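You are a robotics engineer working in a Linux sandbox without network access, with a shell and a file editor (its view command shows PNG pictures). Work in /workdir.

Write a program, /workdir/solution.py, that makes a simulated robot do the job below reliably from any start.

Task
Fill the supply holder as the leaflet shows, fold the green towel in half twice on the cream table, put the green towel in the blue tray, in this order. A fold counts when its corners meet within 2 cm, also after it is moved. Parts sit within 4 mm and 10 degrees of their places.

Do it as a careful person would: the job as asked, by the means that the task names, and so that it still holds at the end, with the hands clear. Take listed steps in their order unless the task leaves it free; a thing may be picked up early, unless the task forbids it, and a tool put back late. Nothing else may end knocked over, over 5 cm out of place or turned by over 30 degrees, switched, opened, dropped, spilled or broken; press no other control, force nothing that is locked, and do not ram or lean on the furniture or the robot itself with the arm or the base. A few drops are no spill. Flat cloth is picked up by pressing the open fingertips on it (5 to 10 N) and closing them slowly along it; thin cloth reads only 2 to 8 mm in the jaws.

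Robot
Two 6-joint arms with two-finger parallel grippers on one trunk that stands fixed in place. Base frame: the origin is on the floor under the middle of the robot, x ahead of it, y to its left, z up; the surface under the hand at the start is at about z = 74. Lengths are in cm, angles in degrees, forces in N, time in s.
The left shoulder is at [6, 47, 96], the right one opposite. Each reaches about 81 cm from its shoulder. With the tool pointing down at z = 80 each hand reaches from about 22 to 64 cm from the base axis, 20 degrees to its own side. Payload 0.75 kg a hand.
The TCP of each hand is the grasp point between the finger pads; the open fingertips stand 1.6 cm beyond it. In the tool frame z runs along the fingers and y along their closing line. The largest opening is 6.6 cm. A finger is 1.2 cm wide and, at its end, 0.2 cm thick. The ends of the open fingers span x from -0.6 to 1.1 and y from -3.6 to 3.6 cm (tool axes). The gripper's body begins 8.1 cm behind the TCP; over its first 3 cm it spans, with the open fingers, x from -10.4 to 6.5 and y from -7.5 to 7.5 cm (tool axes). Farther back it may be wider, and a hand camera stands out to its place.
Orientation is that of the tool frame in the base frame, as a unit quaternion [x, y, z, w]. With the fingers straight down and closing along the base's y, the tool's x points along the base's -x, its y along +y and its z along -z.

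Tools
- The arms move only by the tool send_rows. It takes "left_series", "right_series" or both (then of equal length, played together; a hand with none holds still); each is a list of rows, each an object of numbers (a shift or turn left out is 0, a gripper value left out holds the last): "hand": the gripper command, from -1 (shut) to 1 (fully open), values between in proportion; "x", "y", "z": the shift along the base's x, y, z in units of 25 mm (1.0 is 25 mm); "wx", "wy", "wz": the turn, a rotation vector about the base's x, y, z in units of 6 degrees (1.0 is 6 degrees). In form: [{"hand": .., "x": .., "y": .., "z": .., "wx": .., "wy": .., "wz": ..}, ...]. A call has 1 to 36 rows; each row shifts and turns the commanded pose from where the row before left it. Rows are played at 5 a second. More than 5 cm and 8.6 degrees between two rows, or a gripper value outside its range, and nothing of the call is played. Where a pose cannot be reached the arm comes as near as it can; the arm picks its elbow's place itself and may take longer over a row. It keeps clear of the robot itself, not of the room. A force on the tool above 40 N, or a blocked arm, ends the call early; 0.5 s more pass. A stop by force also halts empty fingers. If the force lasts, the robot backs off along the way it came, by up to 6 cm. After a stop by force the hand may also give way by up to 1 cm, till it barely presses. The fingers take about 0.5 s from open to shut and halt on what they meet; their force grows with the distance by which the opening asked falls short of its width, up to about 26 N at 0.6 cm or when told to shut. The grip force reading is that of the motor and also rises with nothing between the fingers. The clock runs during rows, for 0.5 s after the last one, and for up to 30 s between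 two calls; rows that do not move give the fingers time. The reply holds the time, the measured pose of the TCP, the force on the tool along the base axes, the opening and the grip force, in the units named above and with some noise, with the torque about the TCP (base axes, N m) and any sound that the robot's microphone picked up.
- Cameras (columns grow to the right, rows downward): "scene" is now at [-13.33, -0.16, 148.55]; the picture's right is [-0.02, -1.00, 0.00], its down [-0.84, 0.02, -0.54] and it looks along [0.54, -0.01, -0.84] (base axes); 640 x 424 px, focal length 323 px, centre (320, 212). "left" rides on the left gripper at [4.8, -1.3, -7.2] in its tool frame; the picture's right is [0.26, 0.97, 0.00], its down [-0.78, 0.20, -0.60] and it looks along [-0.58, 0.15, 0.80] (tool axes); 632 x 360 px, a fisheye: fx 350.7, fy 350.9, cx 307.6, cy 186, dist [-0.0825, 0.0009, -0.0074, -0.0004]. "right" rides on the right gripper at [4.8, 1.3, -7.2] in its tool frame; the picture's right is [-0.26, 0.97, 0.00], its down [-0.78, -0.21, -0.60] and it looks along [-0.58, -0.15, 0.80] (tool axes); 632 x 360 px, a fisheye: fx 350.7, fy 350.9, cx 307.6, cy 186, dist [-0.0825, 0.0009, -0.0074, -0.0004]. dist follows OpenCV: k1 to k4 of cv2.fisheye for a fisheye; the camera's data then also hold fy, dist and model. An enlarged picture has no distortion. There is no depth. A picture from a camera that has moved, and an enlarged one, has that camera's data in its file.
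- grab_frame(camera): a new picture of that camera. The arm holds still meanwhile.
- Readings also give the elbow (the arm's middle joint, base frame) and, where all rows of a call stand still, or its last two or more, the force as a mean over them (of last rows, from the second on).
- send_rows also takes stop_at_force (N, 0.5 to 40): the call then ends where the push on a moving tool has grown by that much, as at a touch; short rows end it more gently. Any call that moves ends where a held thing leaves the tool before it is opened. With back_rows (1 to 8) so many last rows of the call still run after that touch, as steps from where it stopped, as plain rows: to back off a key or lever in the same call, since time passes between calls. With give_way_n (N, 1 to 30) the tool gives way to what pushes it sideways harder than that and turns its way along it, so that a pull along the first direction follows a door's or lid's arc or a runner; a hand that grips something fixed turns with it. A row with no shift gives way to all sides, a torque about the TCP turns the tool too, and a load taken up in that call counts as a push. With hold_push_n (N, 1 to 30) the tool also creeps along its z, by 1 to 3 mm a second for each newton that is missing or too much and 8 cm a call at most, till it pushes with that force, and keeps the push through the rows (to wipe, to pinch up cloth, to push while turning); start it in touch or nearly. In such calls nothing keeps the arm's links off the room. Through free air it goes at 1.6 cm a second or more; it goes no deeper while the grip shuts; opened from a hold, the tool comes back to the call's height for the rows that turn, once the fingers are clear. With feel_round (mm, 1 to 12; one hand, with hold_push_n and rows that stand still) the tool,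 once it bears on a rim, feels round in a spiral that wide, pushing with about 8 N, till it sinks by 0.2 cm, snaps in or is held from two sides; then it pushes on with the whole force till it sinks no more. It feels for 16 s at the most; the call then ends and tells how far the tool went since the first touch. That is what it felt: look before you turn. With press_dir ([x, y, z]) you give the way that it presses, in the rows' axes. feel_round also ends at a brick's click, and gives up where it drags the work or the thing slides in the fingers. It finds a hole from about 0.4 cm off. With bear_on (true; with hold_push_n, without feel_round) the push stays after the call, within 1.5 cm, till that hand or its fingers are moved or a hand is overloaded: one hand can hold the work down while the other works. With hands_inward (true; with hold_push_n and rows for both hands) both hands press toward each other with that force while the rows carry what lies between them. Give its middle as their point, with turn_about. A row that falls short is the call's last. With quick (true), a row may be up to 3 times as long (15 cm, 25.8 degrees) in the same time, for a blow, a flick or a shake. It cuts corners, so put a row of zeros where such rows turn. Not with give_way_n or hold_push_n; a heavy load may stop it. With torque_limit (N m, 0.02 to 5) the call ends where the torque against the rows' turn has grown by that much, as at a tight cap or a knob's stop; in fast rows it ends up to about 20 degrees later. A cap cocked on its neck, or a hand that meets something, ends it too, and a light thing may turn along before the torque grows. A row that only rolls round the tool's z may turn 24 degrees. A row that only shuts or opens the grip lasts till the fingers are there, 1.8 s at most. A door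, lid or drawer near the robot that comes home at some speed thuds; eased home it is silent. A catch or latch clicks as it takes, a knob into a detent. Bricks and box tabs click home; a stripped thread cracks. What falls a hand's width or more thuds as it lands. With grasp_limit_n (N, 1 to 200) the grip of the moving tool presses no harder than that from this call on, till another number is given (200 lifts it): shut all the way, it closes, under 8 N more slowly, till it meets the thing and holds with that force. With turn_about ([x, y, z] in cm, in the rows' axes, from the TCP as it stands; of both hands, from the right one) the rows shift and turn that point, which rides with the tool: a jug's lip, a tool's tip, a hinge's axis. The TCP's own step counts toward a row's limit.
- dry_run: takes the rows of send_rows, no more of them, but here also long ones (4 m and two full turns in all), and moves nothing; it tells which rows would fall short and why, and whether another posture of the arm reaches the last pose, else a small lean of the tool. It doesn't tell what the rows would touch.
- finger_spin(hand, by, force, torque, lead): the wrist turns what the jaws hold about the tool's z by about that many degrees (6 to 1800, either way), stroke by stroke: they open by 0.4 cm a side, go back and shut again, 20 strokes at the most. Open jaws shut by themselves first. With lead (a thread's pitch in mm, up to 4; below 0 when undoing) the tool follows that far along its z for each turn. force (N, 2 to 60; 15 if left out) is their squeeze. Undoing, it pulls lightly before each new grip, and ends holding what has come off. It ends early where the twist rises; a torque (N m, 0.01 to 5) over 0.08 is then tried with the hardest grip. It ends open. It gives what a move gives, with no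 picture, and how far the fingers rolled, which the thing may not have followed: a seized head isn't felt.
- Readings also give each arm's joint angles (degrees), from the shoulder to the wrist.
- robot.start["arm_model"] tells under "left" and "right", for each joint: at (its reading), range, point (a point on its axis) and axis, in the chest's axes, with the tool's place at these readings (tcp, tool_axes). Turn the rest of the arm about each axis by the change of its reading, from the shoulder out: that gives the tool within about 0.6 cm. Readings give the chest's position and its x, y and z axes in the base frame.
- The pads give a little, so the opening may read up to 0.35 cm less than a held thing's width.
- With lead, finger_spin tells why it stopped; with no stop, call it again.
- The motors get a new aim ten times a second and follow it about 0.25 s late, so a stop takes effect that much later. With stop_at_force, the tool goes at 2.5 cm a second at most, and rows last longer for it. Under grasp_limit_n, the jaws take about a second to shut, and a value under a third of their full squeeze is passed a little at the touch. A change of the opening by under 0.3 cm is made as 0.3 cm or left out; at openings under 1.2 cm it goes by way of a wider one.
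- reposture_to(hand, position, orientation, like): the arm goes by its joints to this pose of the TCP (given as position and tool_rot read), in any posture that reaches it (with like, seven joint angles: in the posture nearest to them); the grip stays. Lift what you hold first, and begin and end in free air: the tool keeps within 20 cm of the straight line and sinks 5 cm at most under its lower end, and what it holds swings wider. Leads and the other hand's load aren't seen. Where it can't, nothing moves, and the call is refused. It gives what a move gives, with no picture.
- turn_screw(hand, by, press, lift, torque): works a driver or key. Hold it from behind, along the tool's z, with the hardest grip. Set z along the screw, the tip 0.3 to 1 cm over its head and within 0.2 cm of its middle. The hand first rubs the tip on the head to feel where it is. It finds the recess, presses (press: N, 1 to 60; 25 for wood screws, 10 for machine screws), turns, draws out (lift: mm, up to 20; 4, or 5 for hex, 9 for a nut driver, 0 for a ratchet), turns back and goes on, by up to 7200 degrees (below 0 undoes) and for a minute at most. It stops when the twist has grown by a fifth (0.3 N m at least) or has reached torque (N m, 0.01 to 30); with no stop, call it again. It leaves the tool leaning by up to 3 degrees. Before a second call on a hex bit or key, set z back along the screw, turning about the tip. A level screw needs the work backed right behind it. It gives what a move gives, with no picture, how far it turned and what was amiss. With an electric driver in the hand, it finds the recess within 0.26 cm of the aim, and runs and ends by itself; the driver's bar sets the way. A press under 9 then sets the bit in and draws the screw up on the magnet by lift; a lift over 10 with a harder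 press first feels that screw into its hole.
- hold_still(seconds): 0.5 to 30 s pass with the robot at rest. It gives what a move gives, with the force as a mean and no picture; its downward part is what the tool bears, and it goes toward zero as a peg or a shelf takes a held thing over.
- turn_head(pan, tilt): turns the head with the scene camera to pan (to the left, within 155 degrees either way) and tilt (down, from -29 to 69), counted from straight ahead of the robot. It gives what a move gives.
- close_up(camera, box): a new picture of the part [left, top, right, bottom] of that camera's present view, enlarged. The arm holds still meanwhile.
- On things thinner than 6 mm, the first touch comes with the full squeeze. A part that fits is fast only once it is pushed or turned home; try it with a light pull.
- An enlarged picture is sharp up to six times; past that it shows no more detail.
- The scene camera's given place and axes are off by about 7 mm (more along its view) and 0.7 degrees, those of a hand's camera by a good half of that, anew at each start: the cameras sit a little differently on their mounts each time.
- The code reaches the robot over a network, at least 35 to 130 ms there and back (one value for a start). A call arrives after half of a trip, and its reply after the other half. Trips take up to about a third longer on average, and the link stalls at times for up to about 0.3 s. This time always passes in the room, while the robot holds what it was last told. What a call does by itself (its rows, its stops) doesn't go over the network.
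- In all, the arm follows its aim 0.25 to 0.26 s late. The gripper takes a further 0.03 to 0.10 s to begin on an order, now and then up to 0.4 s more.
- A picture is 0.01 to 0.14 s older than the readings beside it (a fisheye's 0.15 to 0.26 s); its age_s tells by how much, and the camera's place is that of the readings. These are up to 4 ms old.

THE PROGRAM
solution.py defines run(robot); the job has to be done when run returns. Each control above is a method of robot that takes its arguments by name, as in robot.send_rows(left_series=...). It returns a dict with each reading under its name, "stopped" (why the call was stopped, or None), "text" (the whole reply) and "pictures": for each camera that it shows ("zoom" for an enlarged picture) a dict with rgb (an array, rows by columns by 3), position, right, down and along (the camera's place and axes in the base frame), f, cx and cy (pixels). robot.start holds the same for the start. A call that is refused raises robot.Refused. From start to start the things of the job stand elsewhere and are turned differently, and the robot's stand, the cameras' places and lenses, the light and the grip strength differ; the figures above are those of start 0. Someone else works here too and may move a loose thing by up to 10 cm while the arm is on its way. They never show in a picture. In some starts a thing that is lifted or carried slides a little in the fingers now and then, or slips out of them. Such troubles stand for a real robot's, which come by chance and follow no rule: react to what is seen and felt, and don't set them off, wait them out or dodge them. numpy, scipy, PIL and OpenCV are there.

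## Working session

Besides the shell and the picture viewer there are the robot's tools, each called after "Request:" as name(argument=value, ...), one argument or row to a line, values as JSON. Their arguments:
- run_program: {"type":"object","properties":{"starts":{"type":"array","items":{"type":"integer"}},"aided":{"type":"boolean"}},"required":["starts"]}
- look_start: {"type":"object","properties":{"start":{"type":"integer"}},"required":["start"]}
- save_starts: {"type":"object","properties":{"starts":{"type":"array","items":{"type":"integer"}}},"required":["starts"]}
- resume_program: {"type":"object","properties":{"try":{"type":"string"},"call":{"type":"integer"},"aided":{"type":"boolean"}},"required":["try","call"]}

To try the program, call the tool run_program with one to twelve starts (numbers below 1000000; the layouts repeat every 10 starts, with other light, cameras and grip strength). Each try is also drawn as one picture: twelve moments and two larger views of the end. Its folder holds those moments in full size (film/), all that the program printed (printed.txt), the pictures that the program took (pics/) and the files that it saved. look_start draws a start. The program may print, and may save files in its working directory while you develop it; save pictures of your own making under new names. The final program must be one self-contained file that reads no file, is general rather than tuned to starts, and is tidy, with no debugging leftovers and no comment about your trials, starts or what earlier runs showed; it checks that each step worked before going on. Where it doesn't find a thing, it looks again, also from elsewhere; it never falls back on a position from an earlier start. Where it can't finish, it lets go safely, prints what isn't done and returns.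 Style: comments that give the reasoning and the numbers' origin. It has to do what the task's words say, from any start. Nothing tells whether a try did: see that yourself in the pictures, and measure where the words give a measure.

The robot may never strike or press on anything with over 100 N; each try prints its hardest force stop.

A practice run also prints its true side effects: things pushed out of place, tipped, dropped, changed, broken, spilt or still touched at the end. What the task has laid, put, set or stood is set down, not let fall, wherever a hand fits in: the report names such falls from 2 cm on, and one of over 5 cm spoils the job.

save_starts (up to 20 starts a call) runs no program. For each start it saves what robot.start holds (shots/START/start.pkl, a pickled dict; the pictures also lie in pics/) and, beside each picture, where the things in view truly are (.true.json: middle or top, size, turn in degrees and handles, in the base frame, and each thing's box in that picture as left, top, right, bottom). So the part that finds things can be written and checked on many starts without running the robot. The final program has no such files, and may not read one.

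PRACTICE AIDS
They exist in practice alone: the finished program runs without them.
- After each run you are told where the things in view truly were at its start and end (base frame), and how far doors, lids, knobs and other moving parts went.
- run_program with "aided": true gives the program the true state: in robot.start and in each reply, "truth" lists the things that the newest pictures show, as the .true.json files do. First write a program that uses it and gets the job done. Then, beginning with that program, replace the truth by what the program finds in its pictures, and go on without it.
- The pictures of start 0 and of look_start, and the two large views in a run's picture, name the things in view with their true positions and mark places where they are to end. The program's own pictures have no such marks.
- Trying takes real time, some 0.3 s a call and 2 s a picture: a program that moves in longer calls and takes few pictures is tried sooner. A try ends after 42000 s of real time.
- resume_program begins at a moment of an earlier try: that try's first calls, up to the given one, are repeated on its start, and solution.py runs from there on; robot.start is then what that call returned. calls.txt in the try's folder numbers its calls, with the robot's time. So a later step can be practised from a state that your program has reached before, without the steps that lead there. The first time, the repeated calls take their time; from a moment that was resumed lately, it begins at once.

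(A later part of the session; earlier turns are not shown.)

```bash
cd /workdir; cat src/20_robot.py
```

```text
< truncated lines 82-91 >
...) = exp49
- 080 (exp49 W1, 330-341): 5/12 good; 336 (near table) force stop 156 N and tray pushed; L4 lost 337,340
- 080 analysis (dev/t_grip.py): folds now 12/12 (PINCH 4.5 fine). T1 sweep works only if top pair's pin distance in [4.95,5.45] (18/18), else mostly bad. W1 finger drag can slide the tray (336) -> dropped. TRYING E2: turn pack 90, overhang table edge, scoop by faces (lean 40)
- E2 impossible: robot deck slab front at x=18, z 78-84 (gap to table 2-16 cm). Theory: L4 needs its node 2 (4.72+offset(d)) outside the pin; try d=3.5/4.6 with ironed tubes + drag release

# ---------------------------------------------------------------- arms

def finger_rings(opening):
    """Cross-sections of both fingers from tip to root, in tool axes, four corners each (measured in side views)."""
    sections = [(1.7, -0.5, 0.75, 0.0, 0.25), (0.85, -0.75, 0.95, 0.0, 0.5), (0.0, -1.0, 1.1, 0.0, 0.8),
                (-1.0, -1.35, 1.3, 0.05, 1.2), (-2.0, -1.7, 1.5, 0.1, 1.6), (-3.0, -2.15, 1.8, 0.15, 2.0),
                (-4.0, -2.6, 2.1, 0.2, 2.3), (-5.5, -3.1, 2.8, 0.3, 2.7)]   # z, x from, x to, inner and outer face
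    return np.array([[[[x, side * (opening / 2 + y), z] for x in (x0, x1) for y in (inner, outer)]
                      for z, x0, x1, inner, outer in sections] for side in (-1, 1)])


def hand_points(opening):
    """Points on the outside of the hand, in tool axes: fingers, their rail, and the cameras on both sides."""
    rings = finger_rings(opening)
    boxes = [([-2, -7.6, -9.8], [2, 7.6, -7.3]), ([2, -2.3, -9.4], [6.4, 2.3, -7.0]), ([-12, -2.3, -13.8], [-7, 2.3, -9.4])]
    solid = [np.stack(np.meshgrid(*(np.linspace(a, b, int((b - a) / 1.5) + 2) for a, b in zip(*box))), -1) for box in boxes]
    return np.vstack([p.reshape(-1, 3) for p in [rings, (rings[:, :, 1] + rings[:, :, 3]) / 2] + solid])


def tool(yaw=0.0, lean=0.0):
    """Tool axes: fingers down, the hand leaning back towards the robot by lean, all turned about the vertical by yaw."""
    return rot([0, 0, yaw]) @ rot([0, -lean, 0]) @ DOWN


def tips(xy, height, axes):
    """The pose that has the middle of the fingertips this high over the table."""
    return at(xy, TABLE + height) - TIP * axes[:, 2], axes


class Arm:
    """One arm: its kinematics and what has been learned of the error of its readings.

    'True' poses are in the frame of the scene camera, in which everything is located.
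    """

    JOINTS = [0, 1, 3, 4, 5, 6]    # the third of the seven listed joints is locked
    REACH = 59.3                   # shoulder to wrist: 60.6 when stretched, less a margin
    WRIST = 20.0                   # wrist to TCP (arm model)
    # Degrees that each joint's command has to go back before friction lets the joint follow. Measured by
    # reversing them, and taken a little low so as not to overshoot; the shoulder's holds at 50 cm of reach.
    PLAY = np.array([0.35, 1.3, 0.9, 0.2, 0.1, 0.0])

    def __init__(self, rig, side):
        self.rig, self.side = rig, side
        self.sign = 1 if side == "left" else -1
        self.model = rig.state["arm_model"][side]
        self.chest = np.array(rig.state["chest position"], float)
        self.shoulder = self.chest + self.model["point"][1]
        self.sightings = []        # (read TCP, Jacobian, error as turn and shift)
        self.mount = None          # true less given place of the hand camera, tool axes
        self.lead = np.zeros(6)    # where each joint's command stands in its play, from -1 to 1

    def reading(self, name):
        return self.rig.state[f"{self.side}_{name}"]

    @property
    def width(self):
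        return self.reading("grip_width")

    def read_pose(self):
        return np.array(self.reading("position"), float), Rotation.from_quat(self.reading("tool_rot")).as_matrix()

    def _kinematics(self, angles):
        """TCP, tool axes, and the Jacobian (turn, shift) per degree of each joint."""
        m, turn, shift, axes, points = self.model, np.eye(3), self.chest, [], []
        for j in self.JOINTS:
            axis, point = np.array(m["axis"][j]), np.array(m["point"][j])
            axes.append(turn @ axis)
            points.append(turn @ point + shift)
            step = rot(axis * (angles[j] - m["at"][j]))
            shift, turn = shift + turn @ (point - step @ point), turn @ step
        tcp, axes = turn @ m["tcp"] + shift, np.array(axes)
        jacobian = np.hstack([axes, np.radians(np.cross(axes, tcp - np.array(points)))]).T
        return tcp, turn @ np.array(m["tool_axes"]).T, jacobian

    def _jacobian_at(self, pos, axes):
        angles = np.array(self.reading("joint angles"), float)
        for _ in range(25):
            tcp, tool, jacobian = self._kinematics(angles)
            miss = np.r_[rotvec(axes @ tool.T), pos - tcp]
            if norm(miss) < 0.3:
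                break
            step = np.linalg.solve(jacobian.T @ jacobian + 1e-3 * np.eye(6), jacobian.T @ miss)
            angles[self.JOINTS] += step / max(1, np.abs(step).max() / 20)
        return jacobian

    @staticmethod
    def _covariance(a, b):
        """Prior of the error at two poses: offsets of the joints (the wrist's are the large ones),
        the scene camera's own error, and a part that changes over a hand's length or two."""
        joints = np.diag(np.square([1.0, 1.0, 1.0, 4.0, 2.0, 3.0]))
        common = np.diag(np.square([0.5] * 3 + [1.0] * 3))
        local = np.diag(np.square([0.5] * 3 + [0.35] * 3)) * np.exp(-0.5 * (norm(a[0] - b[0]) / 15) ** 2)
        return a[1] @ joints @ b[1].T + common + local

    def learn(self, pos, axes):
        """Note that the tool is truly at this pose now."""
        read_pos, read_axes = self.read_pose()
        error = np.r_[rotvec(axes @ read_axes.T), pos - read_pos]
        self.sightings = [s for s in self.sightings if norm(s[0] - read_pos) > 2.5]
        self.sightings.append((read_pos, self._jacobian_at(read_pos, read_axes), error))
        play = np.diag(np.square([0.35] * 3 + [0.15] * 3) .tolist() * len(self.sightings))
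        gram = np.block([[self._covariance(a, b) for b in self.sightings] for a in self.sightings])
        self.weights = np.linalg.solve(gram + play, np.concatenate([s[2] for s in self.sightings]))

    def error(self, pos, axes):
        """Expected error (turn, shift) of the readings at a pose: a Gaussian process over the sightings."""
        if not self.sightings:
            return np.zeros(6)
        here = (pos, self._jacobian_at(pos, axes))
        return np.hstack([self._covariance(here, s) for s in self.sightings]) @ self.weights

    def pose(self):
        """Best estimate of the true pose."""
        pos, axes = self.read_pose()
        error = self.error(pos, axes)
        return pos + error[3:], rot(error[:3]) @ axes

    def to_reading(self, pos, axes):
        """What the arm will read when it is truly at this pose."""
        error = np.zeros(6)
        for _ in range(2):
            error = self.error(pos - error[3:], rot(-error[:3]) @ axes)
        return pos - error[3:], rot(-error[:3]) @ axes

    def reaches(self, pos, axes):
        pos, axes = self.to_reading(np.asarray(pos, float), axes)
        return norm(pos - self.WRIST * axes[:, 2] - self.shoulder) < self.REACH

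    def reachable(self, xy, height, axes):
        """The fingertips' pose, with the hand leaning back towards the robot as far as the reach asks."""
        for lean in range(0, 31, 2):
            pose = tips(xy, height, rot([0, -lean, 0]) @ axes)
            if self.reaches(*pose):
                break
        return pose

    def look(self):
        """A hand picture, its camera placed by the best estimate; view.tcp and view.tool are the pose with it."""
        self.rig.call("hold_still", seconds=0.5)  # the picture is up to 0.26 s old: let the arm settle
        return self.view(self.rig.call("grab_frame", camera=self.side)["pictures"][self.side])

    def view(self, picture):
        view, (read_pos, read_axes) = View(picture), self.read_pose()
        if self.mount is not None:
            view.pos = view.pos + read_axes @ self.mount
        view = view.moved(self.error(read_pos, read_axes), read_pos)
        view.tcp, view.tool = self.pose()
        return view

    def correct(self, change):
        """Learn from a picture whose camera had to be moved by change (about the TCP) to fit."""
        pos, axes = self.pose()
        self.learn(pos + change[3:], rot(change[:3]) @ axes)

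    def go(self, *poses, **options):
        return self.rig.move({self: poses}, **options)

    def can_go(self, *poses):
        """Whether the robot itself expects to get through these poses."""
        reply = self.rig.robot.dry_run(**{f"{self.side}_series": [row(leg) for leg in self.legs(poses)]})
        return not reply.get(f"{self.side} hand would fall short")

    def legs(self, poses):
        """The (turn, shift) from each of these true poses to the next, beginning where the tool is."""
        read = [self.read_pose()] + [self.to_reading(np.asarray(p, float), r) for p, r in poses]
        return [np.r_[rotvec(b[1] @ a[1].T), b[0] - a[0]] for a, b in zip(read, read[1:])]

    def rows(self, steps):
        """Rows for these steps (turn, shift), with the play added for each joint that reverses."""
        angles, rows = np.array(self.reading("joint angles"), float), []
        for step in steps:
            tcp, _, jacobian = self._kinematics(angles)
            turns = np.linalg.solve(jacobian.T @ jacobian + 1e-5 * np.eye(6), jacobian.T @ step).clip(-20, 20)
            angles[self.JOINTS] += turns
            cross = np.clip(self.lead + np.clip(turns / 0.08, -1, 1), -1, 1) - self.lead
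            self.lead += cross
            play = self.PLAY * [1, norm((tcp - self.shoulder)[:2]) / 50, 1, 1, 1, 1]
            rows.append(row(step + jacobian @ (cross * play / 2)))
        return rows

    def nudge(self, point, shift, down=0.0):
        """Shift a point of the tool (tool axes) sideways by a few millimetres while the tool sinks by down.

        The shift is left to the wrist, whose play is the smallest: half a centimetre tilts the tool by under
        two degrees, and shoulder and elbow need not reverse. A small roll to and fro keeps the wrist from sticking.
        """
        axes = self.pose()[1]
        wrist = self._kinematics(np.array(self.reading("joint angles"), float))[2][:, 3:5]
        moves = wrist[3:] + np.radians(np.cross(wrist[:3].T, axes @ point)).T
        step = wrist @ np.linalg.lstsq(moves[:2], shift[:2], rcond=0.1)[0].clip(-3, 3) - np.r_[0, 0, 0, UP * down]
        roll = np.r_[2 * self.read_pose()[1][:, 2], 0, 0, 0]
        return self.send(self.rows([step / 2 + roll, step / 2 - roll]))["stopped"]

    def send(self, rows, **options):
        return self.rig.call("send_rows", **{f"{self.side}_series": rows}, **options)

    def grip(self, width, rows=3, **options):
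        return self.send([{"hand": hand_value(width)}] + [{}] * (rows - 1), **options)


def hand_value(width):
    """Gripper command for an opening in cm."""
    return float(np.clip(2 * width / FULL - 1, -1, 1))


def row(step):
    """A row of send_rows from a turn in degrees and a shift in cm."""
    return dict(zip(("wx", "wy", "wz", "x", "y", "z"), (np.asarray(step, float) / np.repeat([6, 2.5], 3)).tolist()))


SCENE_PIVOT = np.array([50.0, 0.0, TABLE])


class Rig:
    """The robot with its latest readings."""

    def __init__(self, robot):
        self.robot, self.state = robot, dict(robot.start)
        self.left, self.right = Arm(self, "left"), Arm(self, "right")
        self.frame = None                 # the scene camera's whole view, for aiming its enlargements
        self.scene_error = np.zeros(6)    # its true less its given place: turn about SCENE_PIVOT, shift

    def call(self, name, **arguments):
        reply = getattr(self.robot, name)(**arguments)
        self.state.update(reply)
        return reply

    def move(self, paths, speed=15.0, opening=None, **options):
        """Lead one or both tools through lists of true poses, at speed cm/s. Returns why it stopped, or None."""
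        steps = {arm: [] for arm in paths}
        for legs in zip(*(arm.legs(poses) for arm, poses in paths.items())):
            # Five rows a second; 3.4 cm and 6 degrees a row leave room for the play under the rows' limit.
            count = int(np.ceil(max(max(norm(leg[3:]) * 5 / min(speed, 17), norm(leg[:3]) / 6, 2) for leg in legs)))
            for arm, leg in zip(paths, legs):
                steps[arm] += [leg / count] * count
        series = {arm: arm.rows(steps[arm]) for arm in paths}
        for rows in series.values():
            if opening is not None:
                rows[0]["hand"] = hand_value(opening)
        total = len(next(iter(series.values())))
        for first in range(0, total, 36):
            part = {f"{arm.side}_series": rows[first:first + 36] for arm, rows in series.items()}
            stopped = self.call("send_rows", **part, **options)["stopped"]
            if stopped:
                return stopped
        return None

    def park(self):
        """Both hands up and to the sides, where they hide nothing from the scene camera."""
        self.move({arm: [([25, arm.sign * 50, 108], DOWN)] for arm in (self.left, self.right)}, speed=20)

    def withdraw(self):
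        """Let go of anything in the fingers, go straight up out of the way of things, and park."""
        arms = (self.left, self.right)
        for arm in arms:
            arm.grip(FULL)
        self.move({arm: [(at(pos, max(pos[2], TABLE + 14)), axes)] for arm in arms for pos, axes in [arm.pose()]}, 12)
        self.park()

    def aim_head(self, pan, tilt):
        self.call("turn_head", pan=pan, tilt=tilt)
        self.call("hold_still", seconds=0.5)
        self.frame = View(self.call("grab_frame", camera="scene")["pictures"]["scene"])

    def zoom(self, points, margin=4):
        """An enlarged scene picture that shows these points."""
        frame = self.frame.moved(self.scene_error, SCENE_PIVOT)
        uv = frame.project(np.asarray(points, float).reshape(-1, 3))
        low = np.clip(uv.min(0) - margin, 0, frame.size - 20)
        high = np.clip(uv.max(0) + margin, low + 19, frame.size - 1)
        reply = self.call("close_up", camera="scene", box=[int(v) for v in np.r_[low, high]])
        return View(reply["pictures"]["zoom"]).moved(self.scene_error, SCENE_PIVOT)


def persist(rig, step, *arguments, tries=3):
    """Do a step, starting it afresh with empty, parked hands after each setback."""
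    for _ in range(tries):
        try:
            return step(*arguments)
        except Setback as setback:
            reason = str(setback)
            print(f"Setback: {reason}.")
            log('SETBACK',reason) #DEV
            rig.withdraw()
    raise Trouble(reason)
```

```bash
cd /workdir; cat src/40_survey.py src/90_main.py; cat dev/t3.py dev/t_grip.py dev/t_s.py
```

```text
# ---------------------------------------------------------------- finding the things

WORK_AREA = ([15, -65], [100, 65])                # the table top as far as the arms reach, and some more
OVERVIEW = [[22, 56, TABLE], [22, -50, TABLE], [90, 60, TABLE + 14], [90, -50, TABLE]]
HEAD_VIEWS = [(5, 50), (20, 46), (-10, 54)]       # pan and tilt; the first shows all of WORK_AREA
TOWEL_SIZE = np.array([28.0, 40.0])               # flat, along x and y (measured in the scene camera's pictures)


class Leaflet(Solid):
    """The leaflet as an obstacle: a sheet of 43 by 29 cm that leans back by at least 15 degrees."""

    def __init__(self, left, right):
        """From the lower corners of its last drawing; its foot ends 1.7 cm before and beside the right one."""
        along = unit(left - right)
        back = np.cross(along, UP)
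        super().__init__(at(right - 1.7 * (along + back), TABLE), np.column_stack([back, along, UP]) @ rot([0, 15, 0]))

    def gap(self, points):
        return box_gap(points, [0, 0, -5], [20, 43, 29])


def block(low, high):
    """The eight corners of a box."""
    return np.array(list(itertools.product(*zip(low, high))), float)


def rectangles(view, colour, z, size):
    """Patches of a colour that might be a level rectangle of this size (long, short), the likeliest first:
    the middle of each, and axes with x along its long side."""
    plan, found = Plan(*WORK_AREA, 0.3, z), []
    for contour in blobs(plan.draw(view, colour_map(view, colour)) > 0.4, close=2, least=0.4 * np.prod(size) / 0.09):
        middle, sides, angle = cv2.minAreaRect(contour)
        misfit = norm(np.log(np.sort(sides)[::-1] * plan.cell / size)) + 1 - cv2.contourArea(contour) / np.prod(sides)
        yaw = angle + (90 if sides[1] > sides[0] else 0)
        found.append((misfit, at(plan.place(middle), TABLE), rot([0, 0, (yaw + 90) % 180 - 90])))
    return [f[1:] for f in sorted(found, key=lambda f: f[0]) if f[0] < 1.0]


def fit_in_scene(view, thing):
    """The thing moved to where a scene picture shows it, and the share of its edges found there.

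    Its known size tells its distance, so its height over the table shows the camera's own error.
    """
    start = rough_shift(view, thing, 1.6)
    change, share = align(view, thing, [0.5, 0.5, 6, 2, 2, 1.5], (12, 8, 6, 4, 3, 2), start=start)
    return thing.moved(change, thing.pos), share


def find_holder(rig, overview):
    size = [Holder.WIDTH, Holder.DEPTH]
    for middle, _ in rectangles(overview, "wood", TABLE + 1, size)[:3]:
        view = rig.zoom(middle + block([-11, -15, 0], [11, 15, 4]))
        for middle, axes in rectangles(view, "wood", TABLE + 1, size)[:1]:
            ways = [axes @ rot([0, 0, turn]) for turn in (90, -90)]
            holder, share = max((fit_in_scene(view, Holder(middle - way[:, 0] * size[1] / 2, way)) for way in ways),
                                key=lambda fit: fit[1])
            if share > 0.5:
                return holder
    return None


def find_tray(rig, overview):
    for middle, _ in rectangles(overview, "blue", TABLE + 2, 2 * Tray.HALF + 1)[:2]:
        view = rig.zoom(middle + block([-19, -16, 0], [19, 16, 4]))
        for middle, axes in rectangles(view, "blue", TABLE + 2, 2 * Tray.HALF + 1)[:1]:
            tray, share = fit_in_scene(view, Tray(middle, axes))
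            if share > 0.4:
                return tray
    return None


def find_table_edge(rig, overview):
    """x of the table's near edge in front of the robot, or of as much of it as the robot's stand lets be seen."""
    plan = Plan([15, -22], [60, 22], 0.25, TABLE)
    top = cv2.morphologyEx((plan.draw(overview, colour_map(overview, "cream")) > 0.5).astype(np.uint8), cv2.MORPH_OPEN, disc(1))
    return plan.low[0] + plan.cell * np.percentile(top.argmax(1)[top.any(1)], 30) if top.any() else None


def read_panel(view, contour):
    """If the patch is the leaflet's drawing of the filled holder from above: which part is at which seat,
    and the leaflet."""
    hull = cv2.convexHull(contour)
    corners = cv2.approxPolyDP(hull, 0.04 * cv2.arcLength(hull, True), True)[:, 0].astype(np.float32)
    if len(corners) != 4 or cv2.contourArea(corners) < 0.85 * cv2.contourArea(hull):
        return None
    corners = corners[[np.argmax(corners @ way) for way in ([-1, 1], [1, 1], [1, -1], [-1, -1])]]
    half, depth = Holder.WIDTH / 2, Holder.DEPTH   # the drawing has the pockets at the bottom, the pegs at the top
    to_picture = cv2.getPerspectiveTransform(np.float32([[0, half], [0, -half], [depth, -half], [depth, half]]), corners)
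    seats = Holder.PEGS + Holder.POCKETS
    match = np.zeros((len(PARTS), len(seats)))
    for (i, part), (j, seat) in itertools.product(enumerate(PARTS), enumerate(seats)):
        on_peg = j < len(Holder.PEGS)
        if on_peg == part.name.endswith("spool") and (on_peg or part.radius < seat[2]):
            circle = ring([*seat[:2], 0], 0.3 if part.top_radius < 1 else 0.72 * part.radius)[:, :2]
            uv = cv2.perspectiveTransform(circle[None].astype(np.float32), to_picture)[0]
            shade = sample(colour_map(view, part.colour), uv)
            if part.colour == "orange":   # the bottle's white shoulder is larger than its cap, and not like wood
                uv = cv2.perspectiveTransform(ring([*seat[:2], 0], 1.15)[None, :, :2].astype(np.float32), to_picture)[0]
                shade = np.minimum(sample(colour_map(view, "white") + colour_map(view, "cream"), uv), 1)
            match[i, j] = shade.mean()
    chosen = linear_sum_assignment(-match)
    if np.sort(match[chosen])[1] < 0.4 or match[chosen].min() == 0:   # five clear ones also settle the sixth
        return None
    return {PARTS[i].name: seats[j] for i, j in zip(*chosen)}, Leaflet(*view.on_plane(corners[:2], TABLE + 2.3))


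def find_leaflet(rig, overview):
    """The seat of each part as the leaflet shows it, and the leaflet itself; None if it cannot be read."""
    def drawings(view, least):
        for contour in blobs(colour_map(view, "wood") > 0.3, close=1, least=least):
            shape = filled(cv2.convexHull(contour), view.rgb.shape)
            size = np.sqrt(shape.sum())
            around = cv2.dilate(shape, disc(0.15 * size + 1)) > cv2.dilate(shape, disc(0.05 * size))
            if colour_map(view, "white")[around].mean() > 0.4:
                yield contour

    found = list(drawings(overview, 60))
    if not found:
        return None
    view = rig.zoom(overview.on_plane(np.vstack(found), TABLE), margin=18)
    pixels = view.rgb.reshape(-1, 3)
    view.maps["table"] = np.median(pixels[pixels.min(1) > np.median(pixels.min(1))], axis=0) * CREAM / PAPER
    return next(filter(None, (read_panel(view, contour) for contour in drawings(view, 1000))), None)


class Towel:
    """The towel as a scene picture shows it from above: its green pattern, its outline, and the outline's
    corners (near left, near right, far right, far left)."""

    def __init__(self, view, rough):
        self.view, self.plan = view, Plan(rough.min(0) - 12, rough.max(0) + 12, 0.1, TABLE + 0.1)
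        self.pattern = self.plan.draw(view, greenness(view.rgb))
        checks = filled(blobs(self.pattern > 0.05, close=10)[0], self.plan.shape)
        # Its pale stripes reach up to 0.7 cm beyond the green checks, and are a tenth greener than the table.
        top = blur(self.plan.draw(view, view.rgb), 0.8) + 2
        tint = np.log(top[..., 1] / top[..., 0])
        bare = self.plan.draw(view, colour_map(view, "cream")) * (1 - cv2.dilate(checks, disc(9)))
        tint -= blur(tint * bare, 20) / (blur(bare, 20) + 1e-6)
        cloth = checks | (tint > 0.06) & (top.min(2) > 30) & cv2.dilate(checks, disc(7))
        self.outline = self.plan.place(blobs(cv2.morphologyEx(cloth, cv2.MORPH_OPEN, disc(1)), close=10)[0])
        self.middle = (self.outline.min(0) + self.outline.max(0)) / 2
        angle = cv2.minAreaRect(self.outline[:, :2].astype(np.float32))[2]
        self.axes = rot([0, 0, (angle + 45) % 90 - 45])
        ways = np.array([[-1, 1, 0], [-1, -1, 0], [1, -1, 0], [1, 1, 0]]) @ self.axes.T
        self.corners = self.outline[np.argmax(self.outline @ ways.T, axis=0)]
        self.size = np.ptp(np.percentile(self.outline @ self.axes, [8, 92], axis=0), axis=0)[:2]

    def edge(self, point, way, half=1.2):
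        """Where a path 2 * half wide through point, going that way, leaves the towel."""
        offsets = self.outline - at(point, self.plan.z)
        along = offsets[np.abs(offsets @ np.cross(UP, way)) < half] @ way
        return at(point, TABLE) + way * along.max()


def find_towel(rig, overview):
    plan = Plan(*WORK_AREA, 0.3, TABLE)
    for contour in blobs(plan.draw(overview, colour_map(overview, "green")) > 0.4, close=4, least=60 / 0.09)[:1]:
        rough = plan.place(contour)
        return Towel(rig.zoom(block(rough.min(0) - [3, 3, 0], rough.max(0) + [3, 3, 2])), rough)
    return None


def look_for(rig, finder, what, overview=None):
    """Run a finder on a picture of the table; failing that, clear the view and try with the head turned."""
    found = finder(rig, overview or rig.zoom(OVERVIEW))
    for head in HEAD_VIEWS if found is None else ():
        rig.park()
        rig.aim_head(*head)
        found = finder(rig, rig.zoom(OVERVIEW))
        if found is not None:
            if head != HEAD_VIEWS[0]:
                rig.aim_head(*HEAD_VIEWS[0])
            break
    if found is None:
        raise Trouble(f"cannot find {what}")
    return found


def level_scene(rig, holder, tray, eye):
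    """Correct the scene camera, along its view and about the forward axis, so that both things stand on the table."""
    places = np.array([holder.world([Holder.DEPTH / 2, 0, 0]), tray.pos])
    along = unit(SCENE_PIVOT - eye)
    slopes = np.c_[np.radians(places[:, 1] - SCENE_PIVOT[1]), [along[2]] * 2]
    roll, shift = np.linalg.solve(slopes.T @ slopes + np.diag([0.1, 0.02]), slopes.T @ (TABLE - places[:, 2]))
    rig.scene_error = np.r_[roll, 0, 0, shift * along]
    return [thing.moved(rig.scene_error, SCENE_PIVOT).levelled() for thing in (holder, tray)]


def locate(view, part, feet, others=(), mask=None, lift=0.0):
    """The part standing at the best of these places, or None. lift is how far its height may be off."""
    part = part.posed(part.pos, np.eye(3))
    foot, score = best_foot(view, part, feet, mask)
    if score < 0.55:
        return None
    part = part.posed(foot, np.eye(3))
    pixels = view.focal[0] / norm(foot - view.pos)   # per cm
    reaches = [max(k * pixels, 2) for k in (0.4, 0.25, 0.15, 0.08, 0.05)]
    change, share = align(view, part, [0, 0, 0, 0.5, 0.5, lift], reaches, others=others, mask=mask)
    return part.moved(change, foot) if share > 0.35 else None


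def area(middle, half, z, cell=0.5):
    """A list of places on a level grid round middle."""
    return Plan(middle[:2] - half, middle[:2] + half + cell, cell, z).points.reshape(-1, 3)

# ---------------------------------------------------------------- the job

def survey(rig):
    """Clear the view, correct the scene camera, and find what stays put: holder, leaflet and table edge."""
    rig.park()
    rig.aim_head(*HEAD_VIEWS[0])
    overview = rig.zoom(OVERVIEW)
    holder, tray = look_for(rig, find_holder, "the holder", overview), look_for(rig, find_tray, "the tray", overview)
    holder = level_scene(rig, holder, tray, overview.pos)[0]
    overview = overview.moved(rig.scene_error, SCENE_PIVOT)
    seats, leaflet = look_for(rig, find_leaflet, "the leaflet", overview)
    table_edge = look_for(rig, find_table_edge, "the table's edge", overview)
    return Filler(rig, holder, leaflet, seats), Folder(rig, table_edge, tray)


def run(robot):
    rig = Rig(robot)
    to_do = ["fill the holder", "fold the towel once", "fold it again", "put it in the tray"]
    try:
        filler, folder = survey(rig)
        persist(rig, filler.calibrate)
        if not SKIP_FILL: #DEV
            filler.fill()
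        to_do.pop(0)
        persist(rig, folder.first_fold)
        to_do.pop(0)
        folder.smooth_crease()
        persist(rig, folder.second_fold)
        to_do.pop(0)
        persist(rig, folder.transfer)
        folder.check_stowed()
        print("All done.")
    except (Trouble, robot.Refused) as trouble:
        log('TROUBLE',trouble) #DEV
        rig.withdraw()
        print(f"Stopped: {trouble}. Not done: {'; '.join(to_do)}.")
import glob,re,sys
# one line per run: strip | tail | pack | end
for n in sys.argv[1:]:
  for d in sorted(glob.glob(f'runs/{n}_*')):
    try: L=open(d+'/log.txt').read().split('\n')
    except: continue
    g=lambda p,k=0:([l for l in L if p in l] or [''])[k]
    def C(l):
        m=re.search(r'\+(\[\[.*\]\]) max (\S+) top (\S+)',l); return (eval(m.group(1)),m.group(2),m.group(3)) if m else None
    f=lambda c:' '.join('%4.1f'%v for v in c)
    out=[d[5:8],d[-3:],re.sub(r".*VAR |[{}' ]",'',g('VAR'))]
    s=C(g('SEEN folded once',-1))
    if s: out.append('dxR %4.1f L %s'%(s[0][1][0]-s[0][0][0],f(s[0][2][:2])))
    s=C(g('dragged'))
    if s: out.append('tail %s turn %4s'%(f(s[0][2][:2]),g('  turn').split()[2]))
    s=C(g('SEEN folded twice',-1))
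    if s: out.append('| %s, %s, %s =%s'%(f(s[0][0][:2]),f(s[0][1]),f(s[0][2][:2]),s[1]))
    s=C(g('SNAP END',-1))
    if s: out.append('| %s, %s, %s =%s'%(f(s[0][0]),f(s[0][1]),f(s[0][2][:2]),s[1]))
    out+=[re.sub(r'.*(SETBACK|TROUBLE)',r'\1',l)[:60] for l in L if 'SETBACK' in l or 'TROUBLE' in l]
    print(' '.join(out))
import glob,re,sys,numpy as np
def C(l):
    m=re.search(r'\+(\[\[.*\]\]) max (\S+) top (\S+)',l); return (np.array(eval(m.group(1))),float(m.group(2)),m.group(3)) if m else None
rows=[]
for n in sys.argv[1:]:
  for d in sorted(glob.glob(f'runs/{n}_*')):
    try: L=open(d+'/log.txt').read().split('\n')
    except: continue
    k=[i for i,l in enumerate(L) if 'SW level' in l]
    e=[l for l in L if 'SNAP END' in l]
    if len(k)<2 or not e: continue
    L=L[k[-1]:]; pin=float(re.search(r' in (\S+)',L[0]).group(1))
    lv=C([l for l in L if 'REC level' in l][0]); sh=C([l for l in L if 'REC shut' in l][0]); en=C(e[-1])
    if not lv or not en: continue
    pe=float(re.search(r' in (\S+)',[l for l in L if 'SW end' in l][0]).group(1))
    w=[float(re.search(r'\), (\S+)\)\]',l).group(1)) for l in L if 'carried' in l]
    c=lv[0]; f=lambda c:' '.join('%4.1f'%v for v in c)
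    rows.append((pin+c[0,1],f"{d[5:8]} {d[-3:]} pin {pin:.2f}>{pe:.2f} top {pin+c[0,1]:.2f} L1 {pin+c[1,1]:.2f} L4 {pin+c[2,1]:.2f} lat {f(c[:,0])} | z {f(sh[0][:,2])} w {w[-1]:.2f} | {f(en[0][0][:2])}, {f(en[0][1][:2])}, {f(en[0][2][:2])} ={en[1]} {'' if en[1]<2 else 'BAD'}"))
for r in sorted(rows): print(r[1])
import glob,re,sys,numpy as np
np.set_printoptions(precision=2,suppress=True,linewidth=200)
def C(l):
    m=re.search(r'(\[[^\[]*\])\+(\[\[.*\]\]) max (\S+) top (\S+)',l); return np.array(eval(m.group(1))),np.array(eval(m.group(2)))
def V(l,k=0): return np.array([float(x) for x in re.findall(r'\[([^\[\]]*)\]',l)[k+1].replace(',',' ').split()])
R=[]
for n in sys.argv[1:]:
  for d in sorted(glob.glob(f'runs/{n}_*')):
    try:
        L=open(d+'/log.txt').read().split('\n'); g=lambda p,k=0:[l for l in L if p in l][k]
        short=float(re.search(r"short=\[(.*?)\]",open(d+'/solution.py').read()).group(1))
        sw=g('SW level'); pin=float(re.search(r' in (\S+)',sw).group(1)); pe=float(re.search(r' in (\S+)',g('SW end')).group(1)); w=float(re.search(r' w (\S+)',g('SW end')).group(1))
        c0,c=C(g('SNAP HUNG')); end=V(g('  turn')); turn=float(g('  turn').split()[2]); down=V(g('  down')); p0,p=C(g('REC pinned')); o0,o=C(g('REC opened')); t0,t=C(g('SEEN folded twice'))
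        tip=V(g('   tip')); tip2=V(g('   tip',1)); st=C(g('SEEN folded once',-1))
        row=dict(s=t[0,1]+short-4,lat=t[0,0],pin=pin,pe=pe,w=w,turn=turn,endy=end[1]-c0[1],down=down[1]+short,dz=down[2],tipy=tip[1]-end[1]+short,tipc=tip[1]-p0[1]+short,c0move=p0[1]-c0[1],drag=o0[1]-p0[1],opened=o[0,1]+short-4,pin1=p[0,1]+short-4,pin1z=p[0,2],L1=p[1,1]+short-4,x=c0[0],stripy=st[0][1],stripR=st[0][1]+st[1][1,1])
        R.append(row); print(d[5:8],d[-3:],' '.join(f'{k} {v:5.2f}' for k,v in row.items()))
    except Exception as e: print(d,'?',e)
K=list(R[0]); A=np.array([[r[k] for k in K] for r in R]); A=A[(abs(A[:,0]+.7)<0.95)&(abs(A[:,1])<1.2)]
print(len(A),'mean',A[:,0].mean(),'sd',A[:,0].std())
for i,k in enumerate(K): print(k,round(A[:,i].mean(),2),round(A[:,i].std(),2),'r',round(np.corrcoef(A[:,0],A[:,i])[0,1],2),'slope',round(np.polyfit(A[:,i],A[:,0],1)[0],2))
def fit(*ks):
    X=np.c_[A[:,[K.index(k) for k in ks]],np.ones(len(A))]; b=np.linalg.lstsq(X,A[:,0],rcond=None)[0]; print(ks,b,'res',round((A[:,0]-X@b).std(),2))
for ks in (['dz'],['dz','down'],['dz','down','w'],['dz','down','pe'],['dz','down','turn'],['dz','down','endy'],['dz','down','lat'],['dz','tipy'],['dz','down','tipy']): fit(*ks)
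```

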